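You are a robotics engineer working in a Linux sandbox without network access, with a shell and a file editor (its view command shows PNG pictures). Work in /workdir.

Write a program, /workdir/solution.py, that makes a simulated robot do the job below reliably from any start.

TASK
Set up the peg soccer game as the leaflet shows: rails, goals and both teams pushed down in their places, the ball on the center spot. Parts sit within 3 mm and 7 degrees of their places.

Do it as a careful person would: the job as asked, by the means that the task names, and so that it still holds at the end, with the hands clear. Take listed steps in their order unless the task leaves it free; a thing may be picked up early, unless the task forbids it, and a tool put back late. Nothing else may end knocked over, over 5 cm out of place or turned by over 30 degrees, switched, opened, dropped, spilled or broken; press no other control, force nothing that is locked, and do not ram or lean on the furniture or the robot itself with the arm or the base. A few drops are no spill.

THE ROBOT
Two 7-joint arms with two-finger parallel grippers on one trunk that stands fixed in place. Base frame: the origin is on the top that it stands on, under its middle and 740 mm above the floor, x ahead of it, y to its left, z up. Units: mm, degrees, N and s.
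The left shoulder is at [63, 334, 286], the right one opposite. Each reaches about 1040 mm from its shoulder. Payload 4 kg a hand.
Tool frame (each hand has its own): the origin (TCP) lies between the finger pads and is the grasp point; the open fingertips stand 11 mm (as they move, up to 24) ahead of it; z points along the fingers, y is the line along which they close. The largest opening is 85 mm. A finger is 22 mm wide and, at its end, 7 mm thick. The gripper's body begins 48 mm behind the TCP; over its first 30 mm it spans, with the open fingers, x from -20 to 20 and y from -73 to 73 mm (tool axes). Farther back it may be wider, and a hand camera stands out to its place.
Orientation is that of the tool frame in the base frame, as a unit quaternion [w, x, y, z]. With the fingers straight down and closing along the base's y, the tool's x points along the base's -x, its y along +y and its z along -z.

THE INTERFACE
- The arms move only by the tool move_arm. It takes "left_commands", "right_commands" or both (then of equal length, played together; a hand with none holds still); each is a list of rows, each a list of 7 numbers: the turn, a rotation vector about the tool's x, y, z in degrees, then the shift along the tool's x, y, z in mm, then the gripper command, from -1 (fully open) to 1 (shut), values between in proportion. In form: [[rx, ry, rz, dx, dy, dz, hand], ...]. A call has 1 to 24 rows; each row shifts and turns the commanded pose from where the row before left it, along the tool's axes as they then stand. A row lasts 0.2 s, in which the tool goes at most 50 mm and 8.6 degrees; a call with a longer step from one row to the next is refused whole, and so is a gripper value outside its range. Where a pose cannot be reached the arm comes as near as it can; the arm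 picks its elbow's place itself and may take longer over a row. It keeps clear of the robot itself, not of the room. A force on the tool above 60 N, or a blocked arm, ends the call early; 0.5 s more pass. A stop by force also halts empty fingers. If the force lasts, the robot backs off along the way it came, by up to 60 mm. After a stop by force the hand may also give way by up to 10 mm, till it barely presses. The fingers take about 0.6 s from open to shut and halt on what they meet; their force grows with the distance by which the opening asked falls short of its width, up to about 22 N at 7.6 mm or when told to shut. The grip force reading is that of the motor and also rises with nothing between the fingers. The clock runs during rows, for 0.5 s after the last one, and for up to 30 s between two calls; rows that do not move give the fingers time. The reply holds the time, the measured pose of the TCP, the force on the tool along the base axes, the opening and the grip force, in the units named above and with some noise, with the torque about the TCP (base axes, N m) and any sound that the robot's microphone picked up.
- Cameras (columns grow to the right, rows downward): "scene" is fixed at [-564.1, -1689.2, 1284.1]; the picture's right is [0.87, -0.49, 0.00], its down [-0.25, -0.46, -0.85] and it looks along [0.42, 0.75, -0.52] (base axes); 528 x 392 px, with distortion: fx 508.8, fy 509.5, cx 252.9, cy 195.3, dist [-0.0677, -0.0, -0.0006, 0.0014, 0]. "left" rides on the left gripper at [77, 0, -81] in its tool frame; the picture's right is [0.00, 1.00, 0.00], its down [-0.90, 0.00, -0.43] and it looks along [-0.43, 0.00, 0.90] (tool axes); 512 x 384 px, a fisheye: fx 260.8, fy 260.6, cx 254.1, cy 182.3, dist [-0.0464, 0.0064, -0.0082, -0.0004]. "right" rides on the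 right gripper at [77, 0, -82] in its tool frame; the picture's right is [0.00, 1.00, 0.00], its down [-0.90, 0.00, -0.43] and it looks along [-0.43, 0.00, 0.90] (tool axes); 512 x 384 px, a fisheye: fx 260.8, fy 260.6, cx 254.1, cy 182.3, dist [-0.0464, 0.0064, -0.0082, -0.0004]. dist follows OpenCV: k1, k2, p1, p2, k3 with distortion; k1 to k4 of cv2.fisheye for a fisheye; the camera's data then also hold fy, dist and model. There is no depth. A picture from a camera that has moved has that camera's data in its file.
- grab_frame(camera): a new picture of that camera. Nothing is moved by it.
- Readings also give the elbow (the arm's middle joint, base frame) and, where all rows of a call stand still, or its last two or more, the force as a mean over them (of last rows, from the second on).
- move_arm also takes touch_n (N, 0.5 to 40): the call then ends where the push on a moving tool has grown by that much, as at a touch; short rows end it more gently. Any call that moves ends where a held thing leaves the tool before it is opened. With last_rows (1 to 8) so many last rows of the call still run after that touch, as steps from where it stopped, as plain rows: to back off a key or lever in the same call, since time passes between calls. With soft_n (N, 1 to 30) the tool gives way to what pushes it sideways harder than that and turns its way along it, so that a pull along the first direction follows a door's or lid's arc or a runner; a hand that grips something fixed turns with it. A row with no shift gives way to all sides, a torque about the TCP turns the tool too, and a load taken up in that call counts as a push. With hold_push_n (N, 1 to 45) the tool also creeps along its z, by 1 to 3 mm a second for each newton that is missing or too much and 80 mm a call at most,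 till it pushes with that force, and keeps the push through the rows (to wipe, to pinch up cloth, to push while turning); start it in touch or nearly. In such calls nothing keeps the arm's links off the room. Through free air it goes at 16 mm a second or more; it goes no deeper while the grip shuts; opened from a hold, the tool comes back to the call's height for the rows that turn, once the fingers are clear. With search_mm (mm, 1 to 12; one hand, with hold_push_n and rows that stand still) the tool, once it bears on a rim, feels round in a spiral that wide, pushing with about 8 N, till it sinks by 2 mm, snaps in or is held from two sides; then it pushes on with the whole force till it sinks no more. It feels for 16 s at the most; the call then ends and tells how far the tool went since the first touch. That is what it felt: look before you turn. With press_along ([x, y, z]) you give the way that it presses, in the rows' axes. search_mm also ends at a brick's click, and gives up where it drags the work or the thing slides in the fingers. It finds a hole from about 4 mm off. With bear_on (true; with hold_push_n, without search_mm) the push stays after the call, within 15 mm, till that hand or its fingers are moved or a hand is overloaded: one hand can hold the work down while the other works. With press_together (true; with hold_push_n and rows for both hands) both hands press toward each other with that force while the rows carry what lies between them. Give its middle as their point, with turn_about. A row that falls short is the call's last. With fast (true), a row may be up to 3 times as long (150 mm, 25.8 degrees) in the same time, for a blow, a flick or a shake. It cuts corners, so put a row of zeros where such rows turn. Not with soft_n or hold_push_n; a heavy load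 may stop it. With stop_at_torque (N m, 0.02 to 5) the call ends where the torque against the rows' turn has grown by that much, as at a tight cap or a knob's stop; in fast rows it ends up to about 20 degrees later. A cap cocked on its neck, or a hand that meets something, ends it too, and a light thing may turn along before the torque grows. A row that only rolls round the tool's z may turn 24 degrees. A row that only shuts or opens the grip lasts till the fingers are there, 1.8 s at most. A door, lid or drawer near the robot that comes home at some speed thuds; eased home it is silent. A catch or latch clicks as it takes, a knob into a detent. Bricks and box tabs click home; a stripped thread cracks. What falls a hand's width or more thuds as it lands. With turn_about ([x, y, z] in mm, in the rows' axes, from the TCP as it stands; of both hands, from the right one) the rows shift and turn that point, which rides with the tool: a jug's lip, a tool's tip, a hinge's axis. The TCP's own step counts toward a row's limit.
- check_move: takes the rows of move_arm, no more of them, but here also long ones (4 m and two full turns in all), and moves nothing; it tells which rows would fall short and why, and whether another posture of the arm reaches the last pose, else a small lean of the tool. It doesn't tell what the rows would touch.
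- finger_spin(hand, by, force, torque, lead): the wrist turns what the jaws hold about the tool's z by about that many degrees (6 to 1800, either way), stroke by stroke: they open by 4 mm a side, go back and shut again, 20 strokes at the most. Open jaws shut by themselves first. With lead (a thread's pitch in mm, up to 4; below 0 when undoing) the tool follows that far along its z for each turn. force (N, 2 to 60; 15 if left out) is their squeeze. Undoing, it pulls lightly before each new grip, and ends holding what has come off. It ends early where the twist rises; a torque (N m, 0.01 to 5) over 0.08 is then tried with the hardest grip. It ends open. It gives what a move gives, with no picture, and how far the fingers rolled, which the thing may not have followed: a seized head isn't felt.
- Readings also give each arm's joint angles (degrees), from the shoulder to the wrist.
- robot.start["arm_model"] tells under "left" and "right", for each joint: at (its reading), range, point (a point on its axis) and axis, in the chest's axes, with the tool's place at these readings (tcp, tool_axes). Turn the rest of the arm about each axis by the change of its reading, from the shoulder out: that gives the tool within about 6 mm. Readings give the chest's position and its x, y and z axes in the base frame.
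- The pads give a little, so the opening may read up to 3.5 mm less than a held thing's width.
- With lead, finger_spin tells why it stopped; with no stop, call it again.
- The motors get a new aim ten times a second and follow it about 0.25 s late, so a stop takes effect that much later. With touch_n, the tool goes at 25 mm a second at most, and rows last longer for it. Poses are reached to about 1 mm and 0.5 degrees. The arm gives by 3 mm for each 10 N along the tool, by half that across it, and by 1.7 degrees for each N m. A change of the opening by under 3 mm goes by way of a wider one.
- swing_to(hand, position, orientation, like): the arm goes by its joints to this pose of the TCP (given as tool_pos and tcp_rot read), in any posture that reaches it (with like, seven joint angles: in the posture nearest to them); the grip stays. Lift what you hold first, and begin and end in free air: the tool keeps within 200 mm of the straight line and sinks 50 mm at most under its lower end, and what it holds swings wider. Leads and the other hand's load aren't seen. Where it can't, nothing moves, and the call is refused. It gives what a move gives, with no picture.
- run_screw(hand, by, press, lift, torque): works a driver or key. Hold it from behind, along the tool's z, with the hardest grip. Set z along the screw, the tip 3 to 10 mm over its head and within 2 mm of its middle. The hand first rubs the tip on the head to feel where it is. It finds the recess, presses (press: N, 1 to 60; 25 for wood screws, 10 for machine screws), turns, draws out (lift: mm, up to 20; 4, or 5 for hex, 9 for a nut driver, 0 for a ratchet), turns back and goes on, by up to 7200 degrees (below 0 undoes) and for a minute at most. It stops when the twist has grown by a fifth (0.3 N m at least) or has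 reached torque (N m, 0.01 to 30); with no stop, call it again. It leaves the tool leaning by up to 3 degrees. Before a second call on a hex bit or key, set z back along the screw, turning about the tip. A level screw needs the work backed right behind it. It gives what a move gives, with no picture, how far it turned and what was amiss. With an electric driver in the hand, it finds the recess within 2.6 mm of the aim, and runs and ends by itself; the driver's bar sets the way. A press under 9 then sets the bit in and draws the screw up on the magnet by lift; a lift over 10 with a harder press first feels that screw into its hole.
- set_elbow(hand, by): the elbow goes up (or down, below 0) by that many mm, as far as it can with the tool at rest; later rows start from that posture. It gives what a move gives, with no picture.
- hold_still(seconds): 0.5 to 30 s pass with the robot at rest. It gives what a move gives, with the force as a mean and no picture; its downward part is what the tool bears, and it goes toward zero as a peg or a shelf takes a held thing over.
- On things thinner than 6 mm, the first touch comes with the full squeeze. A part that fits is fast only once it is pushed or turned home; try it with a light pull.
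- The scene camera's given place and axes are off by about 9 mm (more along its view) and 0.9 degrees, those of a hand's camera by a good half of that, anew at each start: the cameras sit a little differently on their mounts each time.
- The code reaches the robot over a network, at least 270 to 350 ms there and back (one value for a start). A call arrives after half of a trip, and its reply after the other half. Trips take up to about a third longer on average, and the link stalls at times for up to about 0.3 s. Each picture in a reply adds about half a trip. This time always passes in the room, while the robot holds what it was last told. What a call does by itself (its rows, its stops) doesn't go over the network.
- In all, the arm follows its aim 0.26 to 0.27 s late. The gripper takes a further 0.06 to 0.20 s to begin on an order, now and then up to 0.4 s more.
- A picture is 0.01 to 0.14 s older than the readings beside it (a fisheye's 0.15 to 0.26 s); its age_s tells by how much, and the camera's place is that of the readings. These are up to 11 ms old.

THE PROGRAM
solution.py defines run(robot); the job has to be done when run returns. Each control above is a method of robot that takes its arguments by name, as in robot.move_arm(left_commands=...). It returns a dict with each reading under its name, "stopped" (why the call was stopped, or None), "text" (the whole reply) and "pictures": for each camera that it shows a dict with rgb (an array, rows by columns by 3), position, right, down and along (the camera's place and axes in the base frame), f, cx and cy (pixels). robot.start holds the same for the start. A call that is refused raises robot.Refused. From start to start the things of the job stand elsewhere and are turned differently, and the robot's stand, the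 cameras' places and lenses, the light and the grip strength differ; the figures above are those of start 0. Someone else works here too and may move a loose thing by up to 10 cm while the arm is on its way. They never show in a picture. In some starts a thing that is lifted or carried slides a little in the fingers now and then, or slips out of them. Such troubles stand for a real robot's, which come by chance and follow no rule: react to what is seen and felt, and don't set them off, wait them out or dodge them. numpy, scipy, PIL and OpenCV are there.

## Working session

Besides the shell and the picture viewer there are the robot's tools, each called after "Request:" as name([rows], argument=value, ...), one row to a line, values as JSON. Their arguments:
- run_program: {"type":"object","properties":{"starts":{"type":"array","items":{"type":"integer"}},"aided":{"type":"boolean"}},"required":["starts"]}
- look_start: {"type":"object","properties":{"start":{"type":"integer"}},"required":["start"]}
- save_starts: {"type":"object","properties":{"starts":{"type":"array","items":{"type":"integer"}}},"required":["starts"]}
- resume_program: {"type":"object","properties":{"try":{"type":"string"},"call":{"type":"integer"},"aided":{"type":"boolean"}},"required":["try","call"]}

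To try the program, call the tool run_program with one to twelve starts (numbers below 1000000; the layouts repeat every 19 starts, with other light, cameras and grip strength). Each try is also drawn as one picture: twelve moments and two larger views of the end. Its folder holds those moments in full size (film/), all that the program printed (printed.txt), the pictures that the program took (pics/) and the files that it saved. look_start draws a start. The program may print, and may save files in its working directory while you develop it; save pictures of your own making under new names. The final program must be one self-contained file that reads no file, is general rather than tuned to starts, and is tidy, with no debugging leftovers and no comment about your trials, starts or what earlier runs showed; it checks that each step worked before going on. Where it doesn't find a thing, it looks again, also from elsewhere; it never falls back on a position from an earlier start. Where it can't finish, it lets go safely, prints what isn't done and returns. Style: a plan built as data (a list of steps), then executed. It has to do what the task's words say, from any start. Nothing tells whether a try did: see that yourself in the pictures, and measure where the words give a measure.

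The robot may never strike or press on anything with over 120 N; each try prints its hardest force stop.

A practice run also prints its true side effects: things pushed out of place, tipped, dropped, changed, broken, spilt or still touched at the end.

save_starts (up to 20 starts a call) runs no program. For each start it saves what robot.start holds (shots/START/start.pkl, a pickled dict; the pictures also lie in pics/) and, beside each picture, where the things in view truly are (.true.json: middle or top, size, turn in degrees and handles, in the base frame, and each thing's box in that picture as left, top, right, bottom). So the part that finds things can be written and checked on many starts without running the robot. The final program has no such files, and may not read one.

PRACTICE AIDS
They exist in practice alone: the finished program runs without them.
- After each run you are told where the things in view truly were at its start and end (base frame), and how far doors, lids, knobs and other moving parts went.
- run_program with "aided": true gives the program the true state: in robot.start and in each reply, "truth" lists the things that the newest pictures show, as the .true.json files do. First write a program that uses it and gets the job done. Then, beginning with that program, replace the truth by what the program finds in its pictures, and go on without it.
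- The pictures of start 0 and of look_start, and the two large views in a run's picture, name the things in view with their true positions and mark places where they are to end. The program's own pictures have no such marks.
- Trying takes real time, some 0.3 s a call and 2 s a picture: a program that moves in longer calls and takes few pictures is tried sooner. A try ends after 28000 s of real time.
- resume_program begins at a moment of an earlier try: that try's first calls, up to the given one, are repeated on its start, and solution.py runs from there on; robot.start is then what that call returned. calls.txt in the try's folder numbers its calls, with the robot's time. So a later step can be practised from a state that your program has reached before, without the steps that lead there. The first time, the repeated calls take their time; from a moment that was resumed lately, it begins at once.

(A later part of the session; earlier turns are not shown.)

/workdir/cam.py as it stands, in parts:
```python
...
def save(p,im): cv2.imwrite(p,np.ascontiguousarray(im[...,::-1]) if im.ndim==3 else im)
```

View /tmp/m407.png

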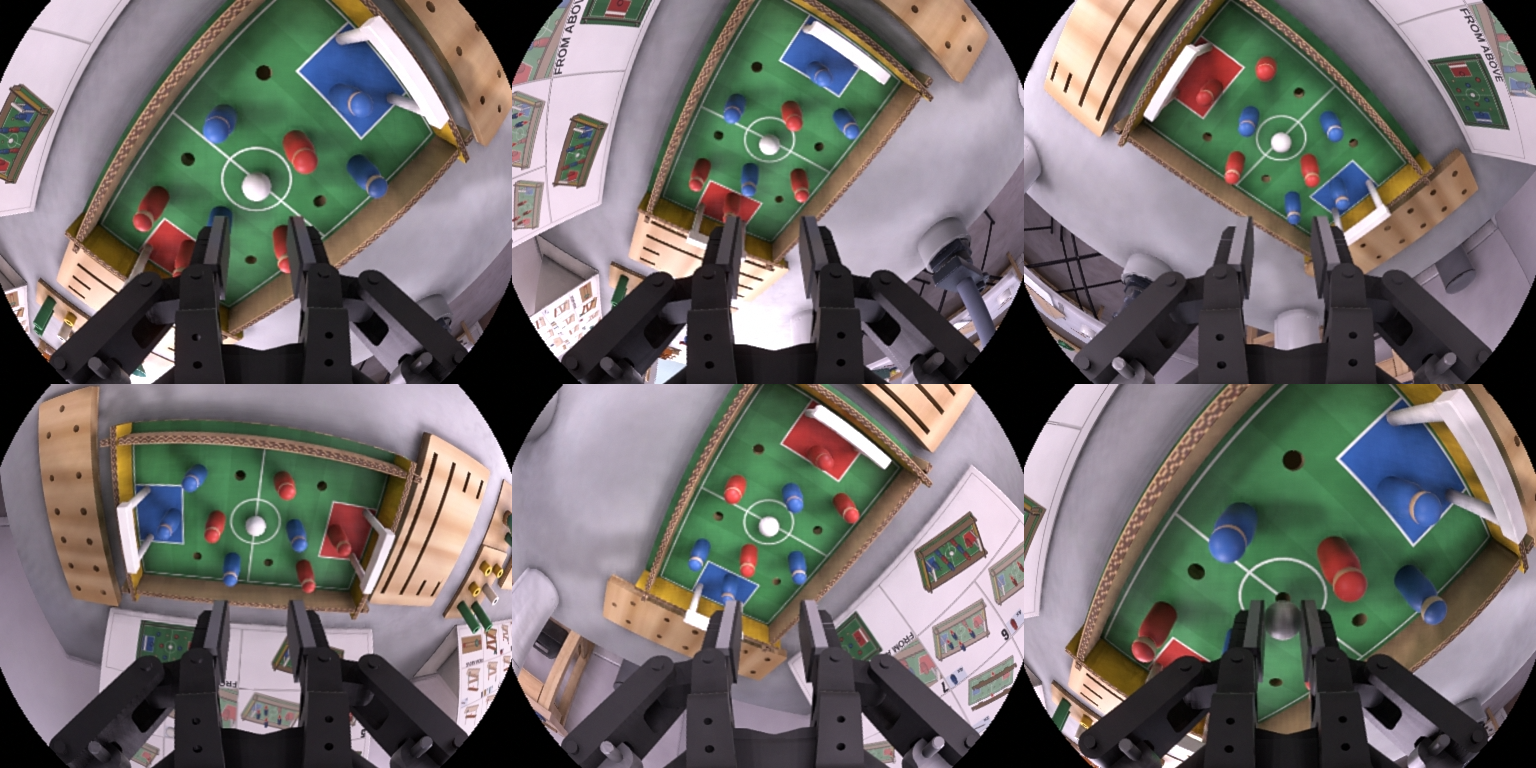

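Request:
run_program(starts=[410,411,412,413,414,415,416,417,418])

```text
start 410: the program ran to its end; ended at 914 s after 518 calls; force stops 0; side effects: none; picture: runs/031_start410/film.png
truly, at the start (base frame, mm): long rail middle [390.0, 245.0, 27.0], turned 1.0 degrees; end rail middle [391.0, 177.0, 20.0], turned 1.0 degrees; white goal middle [290.0, -309.0, 40.0], turned -90.0 degrees; red peg player middle [494.0, -127.0, 27.0], turned 79.0 degrees; red peg player middle [403.0, -390.0, 27.0], turned 21.0 degrees; red peg player middle [506.0, -173.0, 27.0], turned 96.0 degrees; red peg player middle [567.0, -336.0, 27.0], turned 122.0 degrees; long rail middle [390.0, 279.0, 27.0], turned 1.0 degrees; end rail middle [391.0, 211.0, 20.0], turned 1.0 degrees; white goal middle [290.0, -261.0, 40.0], turned -90.0 degrees; blue peg player middle [561.0, -396.0, 27.0], turned 81.0 degrees; blue peg player middle [502.0, 22.0, 27.0], turned -41.0 degrees; blue peg player middle [205.0, -40.0, 27.0], turned -60.0 degrees; blue peg player middle [134.0, -285.0, 27.0], turned -97.0 degrees; white wooden ball middle [343.0, -372.0, 10.0], turned 116.0 degrees; team stand middle [365.0, -285.0, 8.0], turned -90.0 degrees
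truly, at the end (base frame, mm): long rail middle [450.0, -55.0, 29.0], turned 90.0 degrees; end rail middle [365.0, 80.0, 34.0], turned 0.0 degrees; white goal middle [365.0, -170.0, 42.0], turned -90.0 degrees; red peg player middle [365.0, 30.0, 34.0], turned -172.0 degrees; red peg player middle [365.0, -95.0, 34.0], turned 73.0 degrees; red peg player middle [317.0, -35.0, 34.0], turned 125.0 degrees; red peg player middle [413.0, 5.0, 34.0], turned 170.0 degrees; long rail middle [280.0, -55.0, 29.0], turned -90.0 degrees; end rail middle [366.0, -190.0, 34.0], turned 0.0 degrees; white goal middle [366.0, 60.0, 42.0], turned -90.0 degrees; blue peg player middle [365.0, -15.0, 34.0], turned 129.0 degrees; blue peg player middle [317.0, -115.0, 34.0], turned -34.0 degrees; blue peg player middle [365.0, -140.0, 34.0], turned 12.0 degrees; blue peg player middle [413.0, -75.0, 34.0], turned -95.0 degrees; white wooden ball middle [365.0, -55.0, 27.0], turned 178.0 degrees; catch cup middle [255.0, 595.0, 9.0], turned -90.0 degrees
The game is set up.

start 411: the program ran to its end; ended at 1005 s after 528 calls; force stops 0; side effects: none; picture: runs/031_start411/film.png
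truly, at the start (base frame, mm): long rail middle [276.0, 231.0, 27.0], turned 1.0 degrees; end rail middle [277.0, 163.0, 20.0], turned 1.0 degrees; white goal middle [290.0, -309.0, 40.0], turned -90.0 degrees; red peg player middle [357.0, -375.0, 9.0], turned 177.0 degrees; red peg player middle [155.0, -264.0, 27.0], turned -137.0 degrees; red peg player middle [502.0, -106.0, 27.0], turned -32.0 degrees; red peg player middle [466.0, -389.0, 27.0], turned 145.0 degrees; long rail middle [276.0, 265.0, 27.0], turned 1.0 degrees; end rail middle [277.0, 197.0, 20.0], turned 1.0 degrees; white goal middle [290.0, -261.0, 40.0], turned -90.0 degrees; blue peg player middle [498.0, -162.0, 27.0], turned -157.0 degrees; blue peg player middle [95.0, -90.0, 27.0], turned 149.0 degrees; blue peg player middle [187.0, -347.0, 27.0], turned -38.0 degrees; blue peg player middle [210.0, -49.0, 27.0], turned -34.0 degrees; white wooden ball middle [178.0, -217.0, 10.0], turned -110.0 degrees; soccer pitch middle [365.0, -55.0, 9.0], turned -90.0 degrees
truly, at the end (base frame, mm): long rail middle [450.0, -55.0, 29.0], turned 90.0 degrees; end rail middle [364.0, 80.0, 34.0], turned 0.0 degrees; white goal middle [366.0, -170.0, 42.0], turned -90.0 degrees; red peg player middle [413.0, 6.0, 34.0], turned -97.0 degrees; red peg player middle [317.0, -35.0, 34.0], turned -145.0 degrees; red peg player middle [365.0, 31.0, 34.0], turned 51.0 degrees; red peg player middle [365.0, -95.0, 34.0], turned -161.0 degrees; long rail middle [280.0, -55.0, 29.0], turned -90.0 degrees; end rail middle [365.0, -190.0, 34.0], turned 180.0 degrees; white goal middle [365.0, 60.0, 42.0], turned -90.0 degrees; blue peg player middle [365.0, -140.0, 34.0], turned -146.0 degrees; blue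 peg player middle [413.0, -75.0, 34.0], turned -176.0 degrees; blue peg player middle [365.0, -15.0, 34.0], turned -33.0 degrees; blue peg player middle [317.0, -115.0, 34.0], turned -15.0 degrees; white wooden ball middle [365.0, -55.0, 27.0], turned -75.0 degrees; catch cup middle [255.0, 595.0, 9.0], turned -90.0 degrees
red player at (-48, 20): the left arm did not arrive: it fell short
The game is set up.

start 412: the program ran to its end; ended at 1075 s after 564 calls; force stops 0; side effects: none; picture: runs/031_start412/film.png
truly, at the start (base frame, mm): long rail middle [378.0, 295.0, 27.0], turned -1.0 degrees; end rail middle [376.0, 227.0, 20.0], turned -1.0 degrees; white goal middle [290.0, -259.0, 40.0], turned -90.0 degrees; red peg player middle [203.0, -31.0, 27.0], turned -85.0 degrees; red peg player middle [152.0, -274.0, 27.0], turned 28.0 degrees; red peg player middle [545.0, -261.0, 27.0], turned 16.0 degrees; red peg player middle [296.0, -336.0, 27.0], turned -140.0 degrees; long rail middle [378.0, 329.0, 27.0], turned -1.0 degrees; end rail middle [377.0, 261.0, 20.0], turned -1.0 degrees; white goal middle [290.0, -211.0, 40.0], turned -90.0 degrees; blue peg player middle [406.0, -349.0, 27.0], turned 75.0 degrees; blue peg player middle [166.0, 23.0, 27.0], turned 74.0 degrees; blue peg player middle [91.0, -115.0, 27.0], turned 17.0 degrees; blue peg player middle [229.0, 6.0, 27.0], turned -151.0 degrees; white wooden ball middle [152.0, -207.0, 10.0], turned 59.0 degrees; peg soccer leaflet middle [629.0, -5.0, 133.0], turned -90.0 degrees
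truly, at the end (base frame, mm): long rail middle [450.0, -5.0, 29.0], turned 90.0 degrees; end rail middle [365.0, 130.0, 34.0], turned 0.0 degrees; white goal middle [365.0, -120.0, 42.0], turned -90.0 degrees; red peg player middle [365.0, 80.0, 34.0], turned -6.0 degrees; red peg player middle [317.0, 15.0, 34.0], turned 29.0 degrees; red peg player middle [413.0, 55.0, 34.0], turned 83.0 degrees; red peg player middle [365.0, -45.0, 34.0], turned -91.0 degrees; long rail middle [280.0, -5.0, 29.0], turned -90.0 degrees; end rail middle [365.0, -140.0, 34.0], turned 0.0 degrees; white goal middle [365.0, 110.0, 42.0], turned -90.0 degrees; blue peg player middle [413.0, -25.0, 34.0], turned 120.0 degrees; blue peg player middle [317.0, -65.0, 34.0], turned 15.0 degrees; blue peg player middle [365.0, 35.0, 34.0], turned 155.0 degrees; blue peg player middle [365.0, -90.0, 34.0], turned -113.0 degrees; white wooden ball middle [365.0, -5.0, 27.0], turned 108.0 degrees; catch cup middle [255.0, 645.0, 9.0], turned -90.0 degrees
blue player at (0, 40): the blue player slipped out of the fingers
The game is set up.

start 413: the program ran to its end; ended at 1216 s after 624 calls; force stops 0; side effects: none; picture: runs/031_start413/film.png
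truly, at the start (base frame, mm): long rail middle [364.0, 281.0, 27.0], turned -4.0 degrees; end rail middle [359.0, 214.0, 20.0], turned -4.0 degrees; white goal middle [290.0, -259.0, 40.0], turned -90.0 degrees; red peg player middle [179.0, -286.0, 27.0], turned -127.0 degrees; red peg player middle [155.0, -21.0, 27.0], turned -138.0 degrees; red peg player middle [210.0, -331.0, 27.0], turned -142.0 degrees; red peg player middle [212.0, 89.0, 27.0], turned -22.0 degrees; long rail middle [366.0, 315.0, 27.0], turned -4.0 degrees; end rail middle [362.0, 248.0, 20.0], turned -4.0 degrees; white goal middle [290.0, -211.0, 40.0], turned -90.0 degrees; blue peg player middle [333.0, -370.0, 9.0], turned 10.0 degrees; blue peg player middle [543.0, -347.0, 27.0], turned -135.0 degrees; blue peg player middle [286.0, -326.0, 9.0], turned 167.0 degrees; blue peg player middle [366.0, -378.0, 27.0], turned -153.0 degrees; white wooden ball middle [174.0, -246.0, 10.0], turned -175.0 degrees; peg soccer leaflet middle [629.0, -5.0, 133.0], turned -90.0 degrees
truly, at the end (base frame, mm): long rail middle [450.0, -4.0, 29.0], turned 90.0 degrees; end rail middle [365.0, 130.0, 34.0], turned 0.0 degrees; white goal middle [366.0, -120.0, 42.0], turned -90.0 degrees; red peg player middle [413.0, 55.0, 34.0], turned -88.0 degrees; red peg player middle [317.0, 15.0, 34.0], turned -106.0 degrees; red peg player middle [365.0, -45.0, 34.0], turned -119.0 degrees; red peg player middle [365.0, 80.0, 34.0], turned -111.0 degrees; long rail middle [280.0, -4.0, 29.0], turned -90.0 degrees; end rail middle [366.0, -139.0, 34.0], turned 0.0 degrees; white goal middle [364.0, 110.0, 42.0], turned -90.0 degrees; blue peg player middle [365.0, 35.0, 34.0], turned 68.0 degrees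; blue peg player middle [413.0, -25.0, 34.0], turned -87.0 degrees; blue peg player middle [365.0, -89.0, 34.0], turned 107.0 degrees; blue peg player middle [317.0, -65.0, 34.0], turned -99.0 degrees; white wooden ball middle [365.0, -5.0, 27.0], turned -140.0 degrees; catch cup middle [255.0, 645.0, 9.0], turned -90.0 degrees
red player at (-48, 20): the red player slipped out of the fingers
blue player at (0, -85): the blue player slipped out of the fingers
The game is set up.

start 414: the program ran to its end; ended at 924 s after 476 calls; force stops 0; side effects: none; picture: runs/031_start414/film.png
truly, at the start (base frame, mm): long rail middle [386.0, 270.0, 27.0], turned 3.0 degrees; end rail middle [389.0, 202.0, 20.0], turned 3.0 degrees; white goal middle [267.0, -265.0, 40.0], turned -87.0 degrees; red peg player middle [617.0, -262.0, 27.0], turned -180.0 degrees; red peg player middle [426.0, -346.0, 27.0], turned -47.0 degrees; red peg player middle [234.0, -374.0, 27.0], turned -36.0 degrees; red peg player middle [133.0, -178.0, 27.0], turned 96.0 degrees; long rail middle [384.0, 304.0, 27.0], turned 3.0 degrees; end rail middle [387.0, 236.0, 20.0], turned 3.0 degrees; white goal middle [265.0, -217.0, 40.0], turned -87.0 degrees; blue peg player middle [212.0, -66.0, 27.0], turned 163.0 degrees; blue peg player middle [100.0, -44.0, 27.0], turned -162.0 degrees; blue peg player middle [206.0, 37.0, 27.0], turned 75.0 degrees; blue peg player middle [147.0, 83.0, 27.0], turned 97.0 degrees; white wooden ball middle [502.0, -17.0, 10.0], turned -64.0 degrees; peg soccer leaflet middle [629.0, -5.0, 133.0], turned -90.0 degrees
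truly, at the end (base frame, mm): long rail middle [450.0, -5.0, 29.0], turned 90.0 degrees; end rail middle [364.0, 130.0, 34.0], turned 0.0 degrees; white goal middle [366.0, -120.0, 42.0], turned -90.0 degrees; red peg player middle [413.0, 55.0, 34.0], turned -85.0 degrees; red peg player middle [317.0, 15.0, 34.0], turned 7.0 degrees; red peg player middle [365.0, -44.0, 34.0], turned -4.0 degrees; red peg player middle [365.0, 80.0, 34.0], turned -140.0 degrees; long rail middle [280.0, -5.0, 29.0], turned -90.0 degrees; end rail middle [366.0, -141.0, 34.0], turned 0.0 degrees; white goal middle [365.0, 110.0, 42.0], turned -90.0 degrees; blue peg player middle [365.0, -89.0, 34.0], turned 138.0 degrees; blue peg player middle [365.0, 35.0, 34.0], turned 164.0 degrees; blue peg player middle [317.0, -65.0, 34.0], turned 45.0 degrees; blue peg player middle [413.0, -24.0, 34.0], turned 59.0 degrees; white wooden ball middle [365.0, -5.0, 27.0], turned -76.0 degrees; catch cup middle [255.0, 645.0, 9.0], turned -90.0 degrees
The game is set up.

start 415: the program ran to its end; ended at 1504 s after 779 calls; force stops 0; side effects: none; picture: runs/031_start415/film.png
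truly, at the start (base frame, mm): long rail middle [309.0, 203.0, 27.0], turned 4.0 degrees; end rail middle [314.0, 135.0, 20.0], turned 4.0 degrees; white goal middle [290.0, -309.0, 40.0], turned -90.0 degrees; red peg player middle [204.0, -207.0, 27.0], turned 121.0 degrees; red peg player middle [410.0, -392.0, 27.0], turned 60.0 degrees; red peg player middle [117.0, -146.0, 27.0], turned -95.0 degrees; red peg player middle [568.0, -273.0, 27.0], turned 62.0 degrees; long rail middle [307.0, 237.0, 27.0], turned 4.0 degrees; end rail middle [311.0, 169.0, 20.0], turned 4.0 degrees; white goal middle [290.0, -261.0, 40.0], turned -90.0 degrees; blue peg player middle [309.0, -395.0, 27.0], turned -161.0 degrees; blue peg player middle [566.0, -344.0, 27.0], turned -60.0 degrees; blue peg player middle [105.0, -242.0, 27.0], turned -44.0 degrees; blue peg player middle [147.0, -294.0, 27.0], turned -146.0 degrees; white wooden ball middle [482.0, -340.0, 10.0], turned 156.0 degrees; peg soccer leaflet middle [597.0, 29.0, 133.0], turned -92.0 degrees
truly, at the end (base frame, mm): long rail middle [450.0, -54.0, 29.0], turned -90.0 degrees; end rail middle [365.0, 80.0, 34.0], turned 0.0 degrees; white goal middle [366.0, -170.0, 42.0], turned -90.0 degrees; red peg player middle [365.0, 30.0, 34.0], turned -98.0 degrees; red peg player middle [365.0, -95.0, 34.0], turned 115.0 degrees; red peg player middle [317.0, -35.0, 34.0], turned -109.0 degrees; red peg player middle [413.0, 5.0, 34.0], turned 91.0 degrees; long rail middle [280.0, -54.0, 29.0], turned -90.0 degrees; end rail middle [364.0, -189.0, 34.0], turned -180.0 degrees; white goal middle [365.0, 60.0, 42.0], turned -90.0 degrees; blue peg player middle [365.0, -15.0, 34.0], turned 32.0 degrees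; blue peg player middle [413.0, -75.0, 34.0], turned -21.0 degrees; blue peg player middle [317.0, -115.0, 34.0], turned -23.0 degrees; blue peg player middle [365.0, -140.0, 34.0], turned -35.0 degrees; white wooden ball middle [365.0, -55.0, 27.0], turned -173.0 degrees; marble run base middle [365.0, 595.0, 123.0], turned -90.0 degrees
red player at (0, 85): the red player slipped out of the fingers
red player at (48, 60): the red player slipped out of the fingers
red player at (0, -40): the red player slipped out of the fingers
blue player at (0, -85): the blue player slipped out of the fingers
blue player at (-48, -60): the left arm did not arrive: it fell short
blue player at (48, -20): the blue player slipped out of the fingers
The game is set up.

start 416: the program ran to its end; ended at 921 s after 552 calls; force stops 0; side effects: none; picture: runs/031_start416/film.png
truly, at the start (base frame, mm): long rail middle [377.0, 259.0, 27.0], turned 5.0 degrees; end rail middle [383.0, 191.0, 20.0], turned 5.0 degrees; white goal middle [290.0, -259.0, 40.0], turned -90.0 degrees; red peg player middle [319.0, -339.0, 27.0], turned 108.0 degrees; red peg player middle [73.0, -119.0, 27.0], turned -97.0 degrees; red peg player middle [99.0, -20.0, 27.0], turned 117.0 degrees; red peg player middle [148.0, -43.0, 27.0], turned 3.0 degrees; long rail middle [375.0, 293.0, 27.0], turned 5.0 degrees; end rail middle [380.0, 225.0, 20.0], turned 5.0 degrees; white goal middle [290.0, -211.0, 40.0], turned -90.0 degrees; blue peg player middle [493.0, 135.0, 27.0], turned -75.0 degrees; blue peg player middle [508.0, -309.0, 27.0], turned -13.0 degrees; blue peg player middle [102.0, -160.0, 27.0], turned -26.0 degrees; blue peg player middle [355.0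, -335.0, 27.0], turned 0.0 degrees; white wooden ball middle [404.0, -293.0, 10.0], turned 115.0 degrees; peg soccer leaflet middle [629.0, -5.0, 133.0], turned -90.0 degrees
truly, at the end (base frame, mm): long rail middle [450.0, -4.0, 29.0], turned 90.0 degrees; end rail middle [365.0, 130.0, 34.0], turned 0.0 degrees; white goal middle [364.0, -120.0, 42.0], turned -90.0 degrees; red peg player middle [365.0, -45.0, 34.0], turned 155.0 degrees; red peg player middle [413.0, 55.0, 34.0], turned -50.0 degrees; red peg player middle [317.0, 15.0, 34.0], turned 148.0 degrees; red peg player middle [365.0, 80.0, 34.0], turned 128.0 degrees; long rail middle [280.0, -4.0, 29.0], turned -90.0 degrees; end rail middle [364.0, -139.0, 34.0], turned 0.0 degrees; white goal middle [365.0, 110.0, 42.0], turned -90.0 degrees; blue peg player middle [413.0, -25.0, 34.0], turned -94.0 degrees; blue peg player middle [365.0, 35.0, 34.0], turned 32.0 degrees; blue peg player middle [317.0, -65.0, 34.0], turned -39.0 degrees; blue peg player middle [364.0, -90.0, 34.0], turned 92.0 degrees; white wooden ball middle [365.0, -5.0, 27.0], turned 146.0 degrees; catch cup middle [255.0, 645.0, 9.0], turned -90.0 degrees
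The game is set up.

start 417: the program ran to its end; ended at 982 s after 511 calls; force stops 0; side effects: none; picture: runs/031_start417/film.png
truly, at the start (base frame, mm): long rail middle [273.0, 261.0, 27.0], turned -5.0 degrees; end rail middle [267.0, 193.0, 20.0], turned -5.0 degrees; white goal middle [240.0, -259.0, 40.0], turned -90.0 degrees; red peg player middle [463.0, -328.0, 27.0], turned -54.0 degrees; red peg player middle [447.0, 67.0, 27.0], turned -19.0 degrees; red peg player middle [288.0, -371.0, 27.0], turned 47.0 degrees; red peg player middle [56.0, -205.0, 27.0], turned -144.0 degrees; long rail middle [276.0, 295.0, 27.0], turned -5.0 degrees; end rail middle [270.0, 227.0, 20.0], turned -5.0 degrees; white goal middle [240.0, -211.0, 40.0], turned -90.0 degrees; blue peg player middle [411.0, -345.0, 27.0], turned -2.0 degrees; blue peg player middle [112.0, -199.0, 27.0], turned 67.0 degrees; blue peg player middle [89.0, -24.0, 27.0], turned -25.0 degrees; white wooden ball middle [113.0, -151.0, 10.0], turned 50.0 degrees; peg soccer leaflet middle [579.0, -5.0, 133.0], turned -90.0 degrees; soccer pitch middle [315.0, -5.0, 9.0], turned -90.0 degrees
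truly, at the end (base frame, mm): long rail middle [400.0, -4.0, 29.0], turned 90.0 degrees; end rail middle [315.0, 130.0, 34.0], turned 0.0 degrees; white goal middle [315.0, -120.0, 42.0], turned -90.0 degrees; red peg player middle [363.0, 55.0, 34.0], turned -7.0 degrees; red peg player middle [315.0, 80.0, 34.0], turned 48.0 degrees; red peg player middle [315.0, -45.0, 34.0], turned 125.0 degrees; red peg player middle [267.0, 15.0, 34.0], turned -123.0 degrees; long rail middle [230.0, -4.0, 29.0], turned -90.0 degrees; end rail middle [314.0, -139.0, 34.0], turned 0.0 degrees; white goal middle [314.0, 110.0, 42.0], turned -90.0 degrees; blue peg player middle [363.0, -25.0, 34.0], turned 47.0 degrees; blue peg player middle [315.0, -90.0, 34.0], turned 109.0 degrees; blue peg player middle [315.0, 35.0, 34.0], turned 163.0 degrees; blue peg player middle [267.0, -65.0, 34.0], turned -21.0 degrees; white wooden ball middle [315.0, -5.0, 27.0], turned 98.0 degrees; marble run base middle [315.0, 645.0, 123.0], turned -90.0 degrees
The game is set up.

start 418: the program ran to its end; ended at 952 s after 493 calls; force stops 0; side effects: none; picture: runs/031_start418/film.png
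truly, at the start (base frame, mm): long rail middle [326.0, 268.0, 27.0], turned -1.0 degrees; end rail middle [325.0, 200.0, 20.0], turned -1.0 degrees; white goal middle [290.0, -259.0, 40.0], turned -90.0 degrees; red peg player middle [334.0, -341.0, 27.0], turned -130.0 degrees; red peg player middle [586.0, -279.0, 27.0], turned 138.0 degrees; red peg player middle [122.0, -38.0, 27.0], turned -147.0 degrees; red peg player middle [223.0, -309.0, 27.0], turned -10.0 degrees; long rail middle [327.0, 302.0, 27.0], turned -1.0 degrees; end rail middle [325.0, 234.0, 20.0], turned -1.0 degrees; white goal middle [290.0, -211.0, 40.0], turned -90.0 degrees; blue peg player middle [168.0, 62.0, 27.0], turned 178.0 degrees; blue peg player middle [41.0, -157.0, 27.0], turned 93.0 degrees; blue peg player middle [220.0, -48.0, 27.0], turned -56.0 degrees; blue peg player middle [658.0, -281.0, 27.0], turned 82.0 degrees; white wooden ball middle [432.0, -306.0, 10.0], turned 159.0 degrees; peg soccer leaflet middle [629.0, -5.0, 133.0], turned -90.0 degrees
truly, at the end (base frame, mm): long rail middle [450.0, -5.0, 29.0], turned 90.0 degrees; end rail middle [365.0, 129.0, 34.0], turned 0.0 degrees; white goal middle [365.0, -121.0, 42.0], turned -90.0 degrees; red peg player middle [365.0, -46.0, 34.0], turned -83.0 degrees; red peg player middle [413.0, 54.0, 34.0], turned -179.0 degrees; red peg player middle [365.0, 79.0, 34.0], turned 145.0 degrees; red peg player middle [317.0, 14.0, 34.0], turned 62.0 degrees; long rail middle [280.0, -5.0, 29.0], turned -90.0 degrees; end rail middle [365.0, -140.0, 34.0], turned -180.0 degrees; white goal middle [365.0, 110.0, 42.0], turned -90.0 degrees; blue peg player middle [318.0, -66.0, 34.0], turned -159.0 degrees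; blue peg player middle [365.0, 34.0, 34.0], turned 129.0 degrees; blue peg player middle [366.0, -90.0, 34.0], turned 10.0 degrees; blue peg player middle [413.0, -25.0, 34.0], turned 178.0 degrees; white wooden ball middle [365.0, -6.0, 27.0], turned 180.0 degrees; marble run base middle [365.0, 645.0, 123.0], turned -90.0 degrees
The game is set up.
```

```bash
cd /workdir; python3 - <<'E'
from PIL import Image, ImageDraw
import glob,os
o=Image.new('RGB',(512*3,384*3))
for i,s in enumerate(range(410,419)):
    f=sorted(glob.glob(f'runs/031_start{s}/pics/*_*.png'),key=lambda p:int(os.path.basename(p).split('_')[0]))
    m=Image.open(f[-2]).convert('RGB'); ImageDraw.Draw(m).text((5,5),str(s)+' '+os.path.basename(f[-2]),fill=(255,255,0))
    o.paste(m,((i%3)*512,(i//3)*384))
o.save('/tmp/ends.png')
E
head -5 runs/031_start415/calls.txt | cut -c1-300; grep -n -i -E "left the|slip|leaves|thud|stopped" runs/031_start415/calls.txt | cut -c1-260 | head -40
```

```text
1 1.1 s move_arm
2 2.4 s move_arm
3 2.8 s check_move
4 5.7 s move_arm
5 6.0 s check_move
```

View /tmp/ends.png

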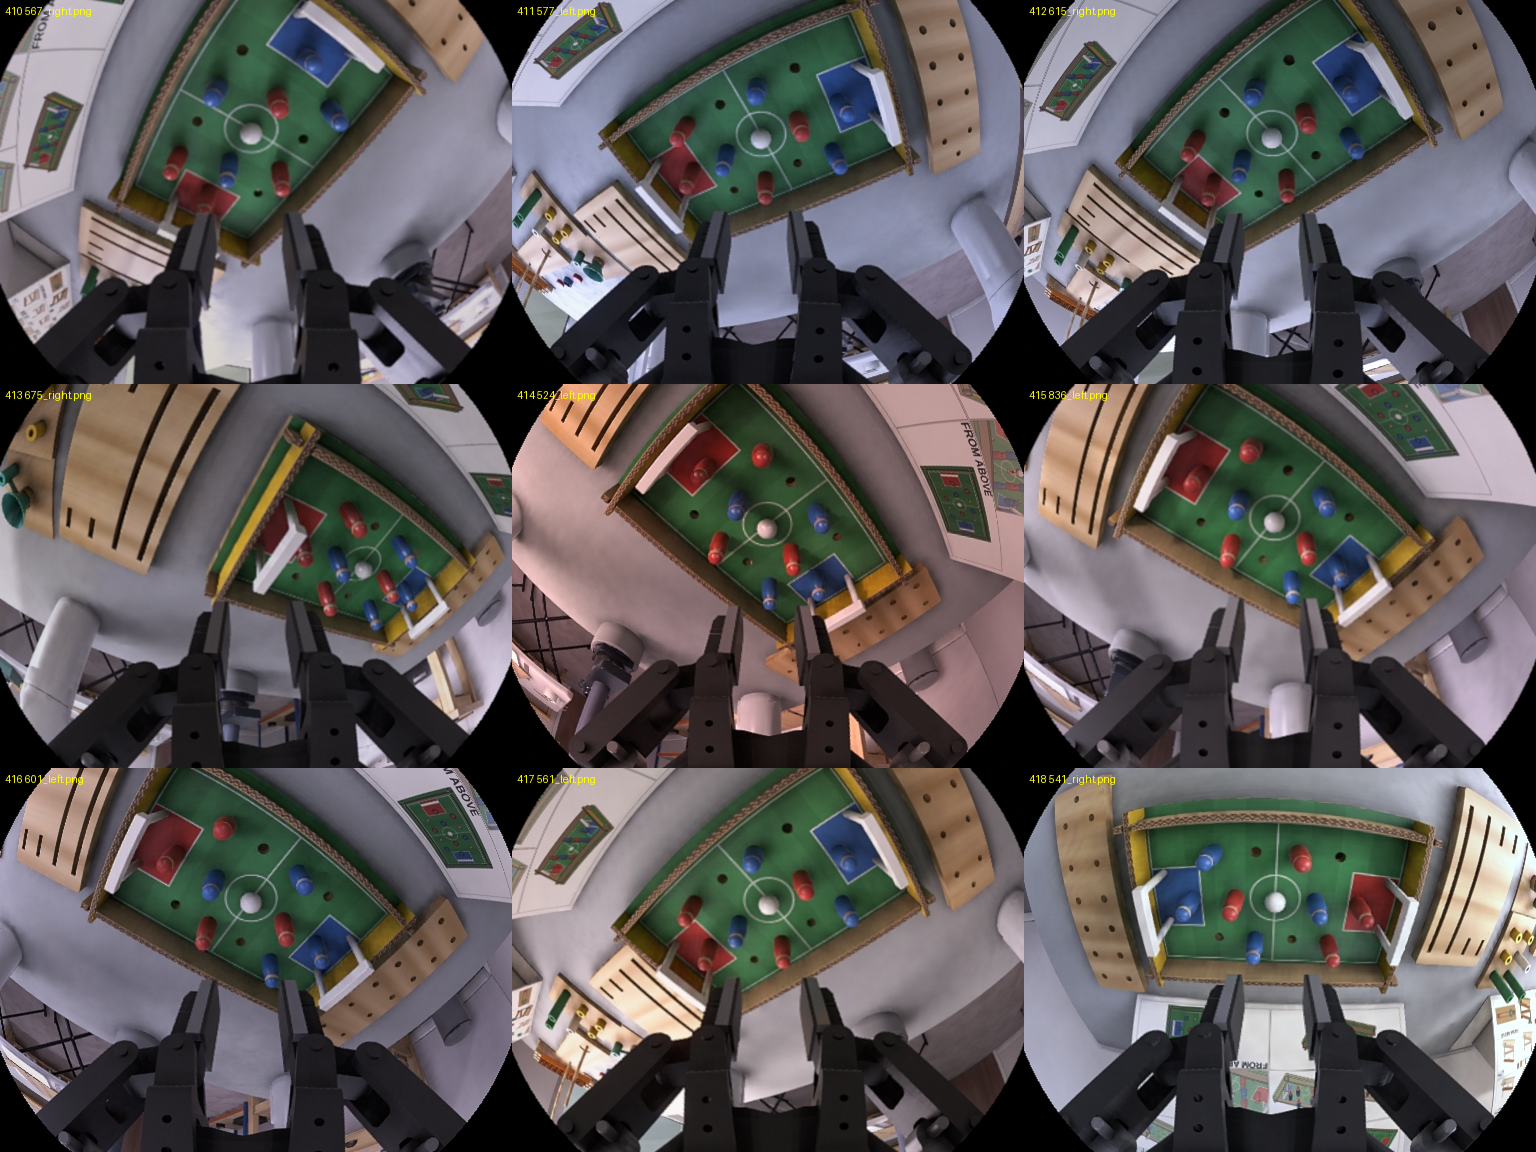

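```bash
cd /workdir; grep -n "slipped out" solution.py; grep -n "^def \|^class \|    def " solution.py | sed -n 1,260p
```

```text
38:        super().__init__(f"the {kind.name} slipped out of the fingers")
22:class Trouble(Exception):
26:class NoWay(Trouble):
30:class Moved(Trouble):
34:class Lost(Trouble):
37:    def __init__(self, kind, point):
44:def frame(position=(0, 0, 0), axes=None):
52:def shift(x=0.0, y=0.0, z=0.0):
56:def turn(x=0.0, y=0.0, z=0.0):
60:def flat(x, y, yaw=0.0, z=0.0):
64:def inverse(pose):
68:def carry(pose, points):
72:def turn_of(pose):
76:def blend(a, b, share):
81:def norm(vectors):
85:def unit(vectors):
90:def wrap(angle):
94:def bearing(vector):
98:def circle(count):
103:def angle_between(a, b):
107:def swing(a, b):
116:def hand_pose(position, heading, lean=(0.0, 0.0)):
121:def backed_off(tools, distance):
128:def heading_and_lean(pose):
135:class Block:
138:    def __init__(self, pose, half, radius=0.0):
141:    def local(self, points):
146:    def at(self, pose):
149:    def distance(self, points):
154:    def hides(self, points, eye, margin=0.0):
163:    def pieces(self, length):
168:    def beads(self, spacing):
176:def block(xs, ys, zs, radius=0.0):
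181:def rod(a, b, radius):
186:def hidden(points, eye, blocks):
190:def gaps(poses, beads, blocks, enough=40.0):
215:def fingertip(opening):
220:def finger_blocks(opening):
235:def hand_blocks(opening):
243:def hand_beads(opening):
249:def colour_score(rgb, colour):
265:def white_balance(rgb):
278:class View:
281:    def __init__(self, picture, gains, tool=None, mount=CAMERA_MOUNT, opening=FULL_OPENING, camera="scene"):
299:    def eye(self):
302:    def remount(self, mount):
309:    def without(self, blocks):
319:    def seen_from(self, pose):
325:    def project(self, points, pose=None):
339:    def scale_at(self, points):
344:    def sample(image, pixels):
353:    def score(self, colour, points, pixels):
360:    def white_spot(self, pixels, radius):
366:    def sees(self, pixels):
370:def mean_score(views, colour, points, weights=None):
381:def table_grid(centre, reach, step):
386:def search(views, marks, centre, reach, yaws, step=5.0):
405:def marks_on(xs, ys, z, colour, weight):
410:def profiles(view, points, tangents, outward, reach):
422:def beside(values, pixels):
428:def peak_offsets(strength, offsets, preference):
440:class Matches:
448:    def misses(self, pose, camera=None):
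453:class Fit:
460:def support(matches, pose):
467:def improve(misses, values, sizes, scale):
478:def refine(match, views, pose, freedom, reaches=(7, 4, 2.5)):
485:        def misses(x):
494:def sliding(pose, x):
499:def about(point):
521:def pitch_markings():
540:def match_pitch(view, pose, reach, blocks=()):
556:def calibrate(views, mount, pitch):
562:    def estimates(x):
568:        def misses(x):
581:def cuboid(xs, ys, zs):
585:def turned(profile, x=0.0):
590:def sphere(radius, height):
595:class Shape:
600:    def __post_init__(self):
606:    def inside(self):
611:    def face(self, side, colour):
615:    def outline(self, eye, spacing):
637:    def matcher(self, blocks=(), held=False, glare=False):
643:        def match(view, pose, reach):
670:def player_shape(colour):
676:def rail_shape(pieces, colours):
681:def board_shape(x, y, top):
709:class Grip:
717:def grip_at(cost, point, depth, width, tilt=0.0, side=FROM_TOP, margin=16):
723:def edge_grips(top, depth, width, places):
728:def rail_grips(top, depth, far_places):
741:def goal_grips():
749:def player_grips():
761:def ball_grips():
774:class Kind:
790:    def depth(self):
793:    def from_rim(self, height):
797:    def round(self):
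801:    def spins(self):
822:class Board:
830:    def block(self):
835:class Part:
845:    def upright(self):
849:    def middle(self):
853:    def core(self):
857:    def stands_at(self, pose):
861:    def blocks(self):
864:    def beads(self):
870:def views_of(views, point, blocks=(), count=4):
877:def peaks(values, grid, least, apart=5):
883:def floor_under(point, boards):
889:def fit_player(kind, views, spot, boards, blocks):
897:    def resting(height, tilt=0, yaw=0):
912:def fit_ball(kind, views, spot, boards, blocks):
925:def find_small_parts(views, centre, reach, boards, blocks):
952:def edge_volume(colour, views, centre, cells, boards):
976:def search_fallen(kind, views, centre, reach, boards):
1009:def fit_fallen(kind, views, starts, boards, slots):
1016:    def fitted(pose, freedom, bonus):
1026:    def best_near(poses):
1058:def on_diagram(x, y):
1063:def find_leaflet(views, pitch):
1073:def read_line_up(views, leaflet):
1098:class Arm:
1104:    def __init__(self, robot, name):
1118:    def note(self, reply):
1127:    def blocks(self):
1133:    def beads(self):
1137:    def wrist_of(self, poses):
1140:    def roll_of(self, poses):
1146:    def roll(self):
1151:    def strain(self, poses):
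1162:    def effort(self, poses):
1172:    def rows_through(self, poses, shift_per_row=np.inf, turn_per_row=np.inf):
1181:    def can_follow(self, poses):
1191:    def move(self, poses, pace=ROW_SHIFT, rest=0, touch=None):
1215:    def track_aim(self, path, reply):
1235:    def go(self, poses, pace=ROW_SHIFT, rest=0, touch=None):
1241:    def set_opening(self, opening):
1244:    def fingers(self, opening):
1248:    def lift(self, height, pace=15.0):
1251:    def back_off(self, distance):
1254:    def raise_elbow(self):
1263:    def picture(self):
1267:    def crossing(self, goal, height, bow):
1282:            def between(pair):
1292:    def route(self, goal, then, blocks):
1311:    def step_out(self, blocks):
1331:class Room:
1334:    def __init__(self, bases):
1342:    def boards(self):
1345:    def blocks(self, without=()):
1358:    def loose(self, kind):
1361:    def lacks(self, kind):
1364:    def move_board(self, board, pose):
1370:    def fit_board(self, board, views, start, freedom, blocks=()):
1383:    def update_board(self, board, views, blocks=(), freedom=(sliding, (2, 2, 1.5))):
1397:    def update_boards(self, views, point):
1403:    def find_rack(self, views):
1410:    def find_stand(self, views):
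1423:    def find_small_parts(self, views, centre, reach):
1434:    def lookalikes(self, kind):
1445:    def find_fallen(self, kind, views, start, reach):
1462:    def on_table(self, point):
1466:    def free_spots(self):
1486:class Cell:
1489:    def __init__(self, robot):
1495:    def other(self, arm):
1498:    def free_arms(self):
1501:    def obstacles(self, arm, without=()):
1507:    def travel(self, arm, goal, rest=3, then=()):
1527:    def middle_spots(self):
1532:    def come_in(self, arm, blocks):
1544:    def park(self, arm):
1550:    def untangle(self):
1558:    def first_reachable(self, choices, purpose):
1574:    def look(self, point, distance, heading=None, tilt=0.0, arms=None):
1590:    def look_round(self, point, distance, count=2, tilt=0.0):
1598:    def find_pitch(self):
1614:    def calibrate(self, arm):
1631:    def read_leaflet(self, views):
1643:    def look_at_spots(self, spots, distance):
1650:    def survey(self):
1667:    def find_again(self, point, reach=150):
1672:    def find_fallen(self, kind, point, reach=160):
1687:    def find_anywhere(self, kind, point):
1699:    def check_board(self, board, view, blocks=()):
1709:def persist(action, *arguments):
1721:def between_pads(grip, pose):
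1729:def slid(pose, x):
1734:class Guesses:
1737:    def __init__(self, kind):
1745:    def chance(self, offset):
1750:    def rule_out(self, offset):
1753:    def best(self):
1759:class Handler(Cell):
1762:    def ways_to_hold(self, arm, tools, blocks, width, opening):
1776:    def ways_to_put(self, arm, held, width, targets, blocks):
1781:    def grasps(self, part, targets=None, most=np.inf):
1802:    def refit(self, part, view):
1815:    def grip(self, arm, kind, grip, pose):
1825:    def pick(self, part, choices):
1857:    def hand_overs(self, giver, target):
1883:    def hand_over(self, giver, target):
1919:    def finger_on(self, points, force, step=(0, 0, 0), without=()):
1940:    def push_home(self, part):
1950:    def free_slides(self, part):
1967:    def sweep(self, arm, rise, step):
1974:    def push(self, part, step):
1982:    def drag(self, part, step):
1987:    def fit_held(self, arm, views, sizes, start=None, shape=None):
1995:    def has_slid(self, arm, view):
2002:    def measure_held(self, arm, views):
2008:        def best(*starts):
2021:    def show(self, arm):
2043:    def bring(self, arm, targets, height):
2050:    def height_over(self, arm, target):
2055:    def push_in(self, arm, target, tool):
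2067:    def feel_in(self, arm, target, guesses, tries):
2088:    def let_go(self, arm):
2099:    def lower(self, arm, target):
2105:    def set_down(self, arm, spots):
2118:    def put_back(self, arm):
2130:    def seat(self, arm, place):
2162:class Step:
2171:def make_plan(line_up):
2181:class Job(Handler):
2184:    def __init__(self, robot):
2188:    def place_of(self, step):
2192:    def look_for(self, kind, point):
2202:    def take(self, part, choices):
2213:    def empty(self, arm):
2222:    def move_aside(self, part):
2235:    def small_parts_near(self, parts, within):
2242:    def candidates(self, goal):
2253:    def clear_round(self, parts, goal):
2258:    def slide_clear(self, parts):
2273:    def regrip(self, arm, goal):
2281:    def fetch(self, step):
2314:    def put(self, arm, step):
2331:    def sighting(self, views, part):
2349:    def inspect(self, part):
2355:    def confirm(self, step, views=()):
2374:    def do(self, step):
2391:    def review(self, plan):
2400:    def recover(self, plan):
2408:    def execute(self, plan):
2423:    def withdraw(self):
2433:def run(robot):
```

View /workdir/runs/031_start415/film.png

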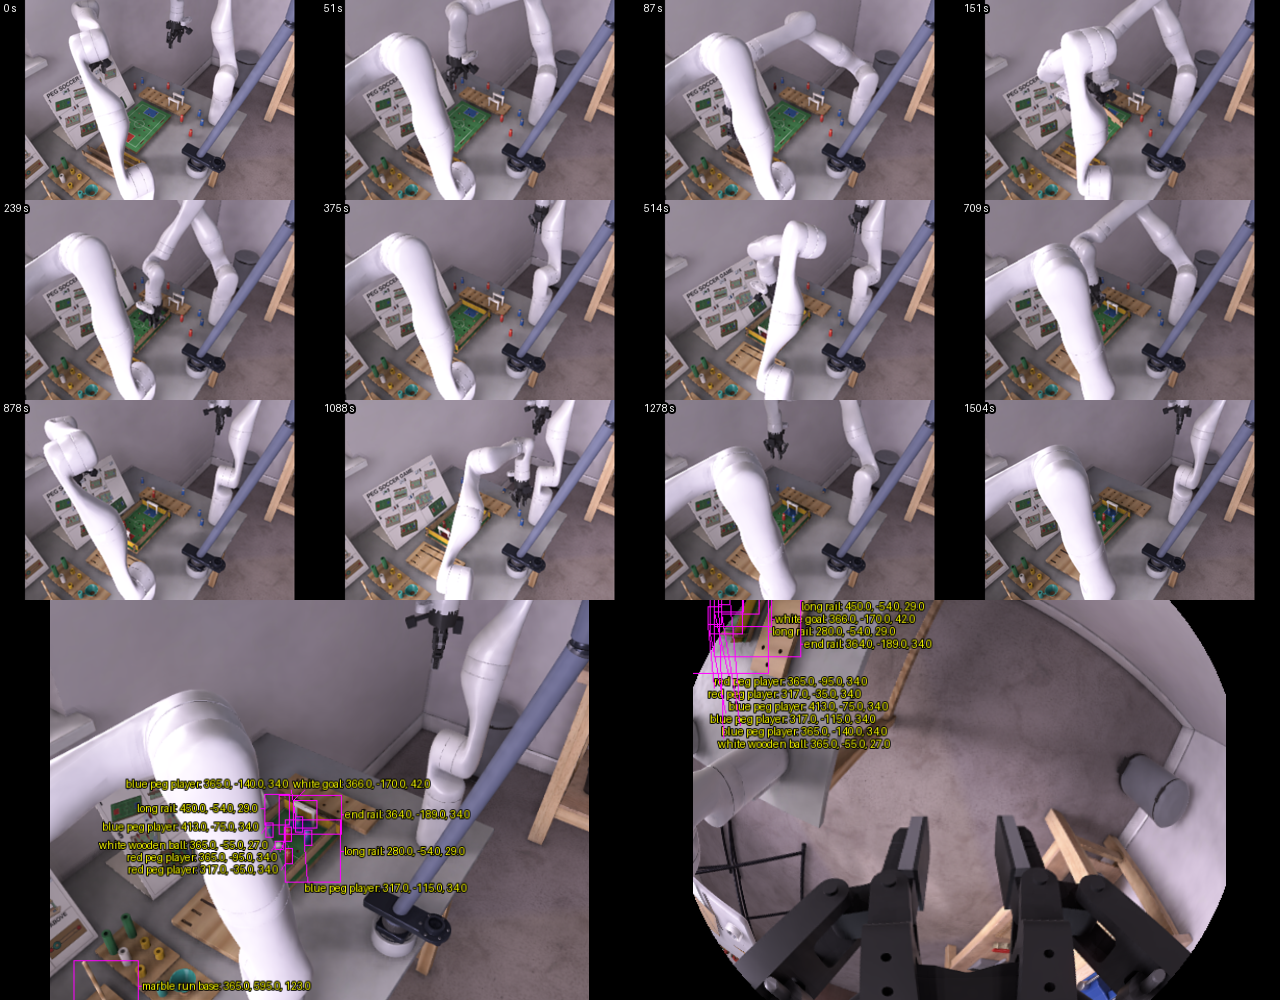

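```bash
cd /workdir; grep -n "Lost" solution.py; sed -n 1186,1265p solution.py; sed -n 1802,1856p solution.py; sed -n 745,772p solution.py
```

```text
34:class Lost(Trouble):
1210:                raise Lost(kind, earlier)
2318:        except Lost:
2378:        except Lost as lost:
            reply = self.robot.check_move(**{self.name + "_commands": self.rows_through(poses)[1]})
        except self.robot.Refused:
            return False
        return "fall short" not in reply["text"]

    def move(self, poses, pace=ROW_SHIFT, rest=0, touch=None):
        """Goes through the poses. Gives the reason if the robot stopped early, else None."""
        path, rows = self.rows_through(poses, pace, min(ROW_TURN, 1 + pace / 2))
        path += path[-1:] * rest
        rows += [[0.0] * 6 + [self.command]] * rest
        options = {} if touch is None else {"touch_n": float(touch)}
        size = int(np.ceil(len(rows) / np.ceil(len(rows) / ROWS_PER_CALL)))
        for first in range(0, len(rows), size):
            try:
                reply = self.robot.move_arm(**{self.name + "_commands": rows[first:first + size]}, **options)
            except self.robot.Refused as refusal:
                return str(refusal)
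            self.note(reply)
            stopped = self.track_aim(path[first:first + size + 1], reply)
            if self.held and self.opening < self.held_width - 4.5:
                kind, self.held = self.held.kind, None
                points = np.array(path)[:first + size + 1, :3, 3]
                earlier = points[max(norm(points - self.pose[:3, 3]).argmin() - 4, 0)]
                self.fingers(self.held_width + 16)
                raise Lost(kind, earlier)
            if stopped:
                return stopped
        return None

    def track_aim(self, path, reply):
        """Keeps the estimate of the commanded pose, about which the real one wanders a little."""
        if reply["stopped"] and "row's line" in reply["stopped"]:
            fine = [blend(a, b, share) for a, b in zip(path, path[1:]) for share in np.linspace(0, 1, 11)]
            self.aim = min(fine, key=lambda pose: norm(pose[:3, 3] - self.pose[:3, 3]))
            return reply["stopped"]
        length = norm(path[-1][:3, 3] - path[0][:3, 3])
        error = inverse(path[-1]) @ self.pose
        if reply["stopped"] or norm(error[:3, 3]) > 12 + length / 50 or norm(turn_of(error)) > 3:
            self.aim, self.doubt = self.pose, np.ones(2)
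            return reply["stopped"] or "it fell short"
        self.aim = path[-1]
        if norm(self.force) < 2.5 and not np.allclose(path[0], path[-1]):
            noise = 0.6 if norm(path[-1][:3, 3] - path[max(len(path) - 6, 0)][:3, 3]) < 25 else 3.0
            self.doubt = self.doubt + (0.02 + (length / 130) ** 2, 0.02)
            gains = self.doubt / (self.doubt + noise)
            self.aim = self.aim @ shift(*(gains[0] * error[:3, 3])) @ turn(*(gains[1] * turn_of(error)))
            self.doubt = self.doubt * (1 - gains)
        return None

    def go(self, poses, pace=ROW_SHIFT, rest=0, touch=None):
        stopped = self.move(poses, pace, rest, touch)
        if stopped:
            self.failed.append(poses[-1])
            raise Trouble(f"the {self.name} arm did not arrive: {stopped}")

    def set_opening(self, opening):
        self.command = float(np.clip(1 - 2 * opening / FULL_OPENING, -1, 1))

    def fingers(self, opening):
        self.set_opening(opening)
        self.move([self.aim], rest=1)

    def lift(self, height, pace=15.0):
        self.go([shift(z=height) @ self.aim], pace, rest=2)

    def back_off(self, distance):
        self.go([backed_off(self.aim, distance)], 15, rest=2)

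    def raise_elbow(self):
        """Brings the joints to a plain posture with the elbow up; the hand, which has to be in free air, stays."""
        x, y, z, w = Rotation.from_matrix(self.aim[:3, :3]).as_quat().tolist()
        like = [-abs(bearing(self.aim[:2, 3] - self.base)), 10, 0, 80, 0, 90, self.roll_sign * self.roll()]
        with suppress(self.robot.Refused):
            self.note(self.robot.swing_to(hand=self.name, position=self.aim[:3, 3].tolist(), orientation=[w, x, y, z],
                                          like=[float(angle) for angle in like]))
            self.aim, self.doubt = self.pose, np.ones(2)

    def picture(self):
        picture = self.robot.grab_frame(camera=self.name)["pictures"][self.name]
        return View(picture, self.gains, self.pose, self.mount, self.opening, self.name)
    def refit(self, part, view):
        """Measures a resting part again from near by; tells whether it is still there, as far as the view shows."""
        if part.board is not None:
            return self.check_board(part.board, view)
        match = part.kind.shape.matcher(self.room.blocks([part]))
        if match(view, part.pose, 2.5).tried < 22:
            return True
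        fit = refine(match, [view], part.pose, (sliding, (5, 5, 5) if part.kind.round else (0.4, 0.4, 0.3)))
        if fit.share < 0.4:
            return False
        part.pose = fit.pose
        return True

    def grip(self, arm, kind, grip, pose):
        """Shuts the fingers on a part at this pose; opens them and backs off if it is not there."""
        arm.fingers(0)
        if abs(arm.opening - grip.width + 1) > 3:
            arm.failed.append(arm.aim)
            arm.fingers(grip.opening)
            arm.back_off(ABOVE_PART)
            raise Moved(f"the fingers did not close on the {kind.name}")
        arm.held, arm.held_width = Part(kind, between_pads(grip, inverse(arm.pose) @ pose)), grip.width

    def pick(self, part, choices):
        """Takes the part by one of the choices, looking at it on the way down; gives the arm."""
        kind = part.kind
        _, arm, _, (tool,), grip = self.first_reachable(choices, f"to take the {kind.name}")
        part.pose = tool @ grip.pose
        arm.fingers(grip.opening)
        if not self.refit(part, arm.picture()):
            raise Moved(f"the {kind.name} is not where it was")
        tool = part.pose @ inverse(grip.pose)
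        arm.go([backed_off(tool, ABOVE_PART)], 10, rest=1)
        if arm.move([tool], 5, rest=2, touch=5):
            arm.failed.append(tool)
            arm.back_off(ABOVE_PART)
            raise Moved(f"the fingers did not get down to the {kind.name}")
        if part.board is None:
            if not self.refit(part, arm.picture()):
                arm.back_off(ABOVE_PART)
                raise Moved(f"the {kind.name} is not between the fingers")
            arm.go([part.pose @ inverse(grip.pose)], 10, rest=1)
        self.grip(arm, kind, grip, part.pose)
        self.room.parts.remove(part)
        arm.origin, arm.unsure = part, kind in RAILS
        for height, pace in ((14, 4), (ABOVE_PART, 15)):
            arm.go([shift(z=height) @ arm.aim], pace, rest=3)
            if arm.force[2] < -1.3:
                arm.failed.append(tool)
                arm.move([part.pose @ inverse(arm.held.pose)], 3, touch=6)
                self.let_go(arm)
                self.room.parts.append(part)
                raise Moved(f"something heavier came up with the {kind.name}")
        return arm

                tilt, turn(x=90) @ turn(z=spin), margin)
        for z, reach, tilt, spin, margin in product((34, 18), (8, 3.2, 1.5), (0, -30, 30), (90, -90), (14, 8))]


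def player_grips():
    """Grips across the body and, for a player that lies in a tight spot, from head to foot."""
    grips = [grip_at(2 + abs(z - 25) / 8 + abs(abs(tilt) - 90) / 15, (0, 0, z), 6 - abs(abs(tilt) - 90) / 6, 18, tilt)
             for tilt in (-90, 90, -75, 75) for z in (25, 17, 33)]
    for tilt in (0, -10, 10, -20, 20, -30, 30, -38, 38, -45, -52, -58):
        cos, sin = np.cos(np.radians(tilt)), abs(np.sin(np.radians(tilt)))
        for cost, depth, lowest in ((0, 14, 16), (0.5, 14, 21), (1, (6.5 - 11 * cos) / max(sin, 0.5), 15.5)):
            grips.append(grip_at(cost + abs(tilt) / 12, (0, 0, lowest + depth * cos + 11 * sin), depth, 18, tilt))
    return grips + [grip_at(FALLEN_COST + abs(aside) / 5, (aside, 0, 27), 6, 54, 0, side, 12)
                    for aside in (0, -6, 6) for side in FROM_FACES]


def ball_grips():
    """Grips that reach as far past the ball's middle as the fingers' lower corners allow."""
    grips = []
    for tilt, aside, margin in product(range(-40, 41, 10), (0, -5, 5), (16, 8)):
        point = carry(shift(z=10) @ turn(y=tilt), (aside, 0, 0))
        depth = (point[2] - 4 - 11 * abs(np.sin(np.radians(tilt)))) / np.cos(np.radians(tilt))
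        if depth > 2.3:
            grips.append(grip_at(abs(tilt) / 10 + abs(aside) / 4 + 16 / margin - 1, point, depth, 20, tilt,
                                 margin=margin))
    return grips
```

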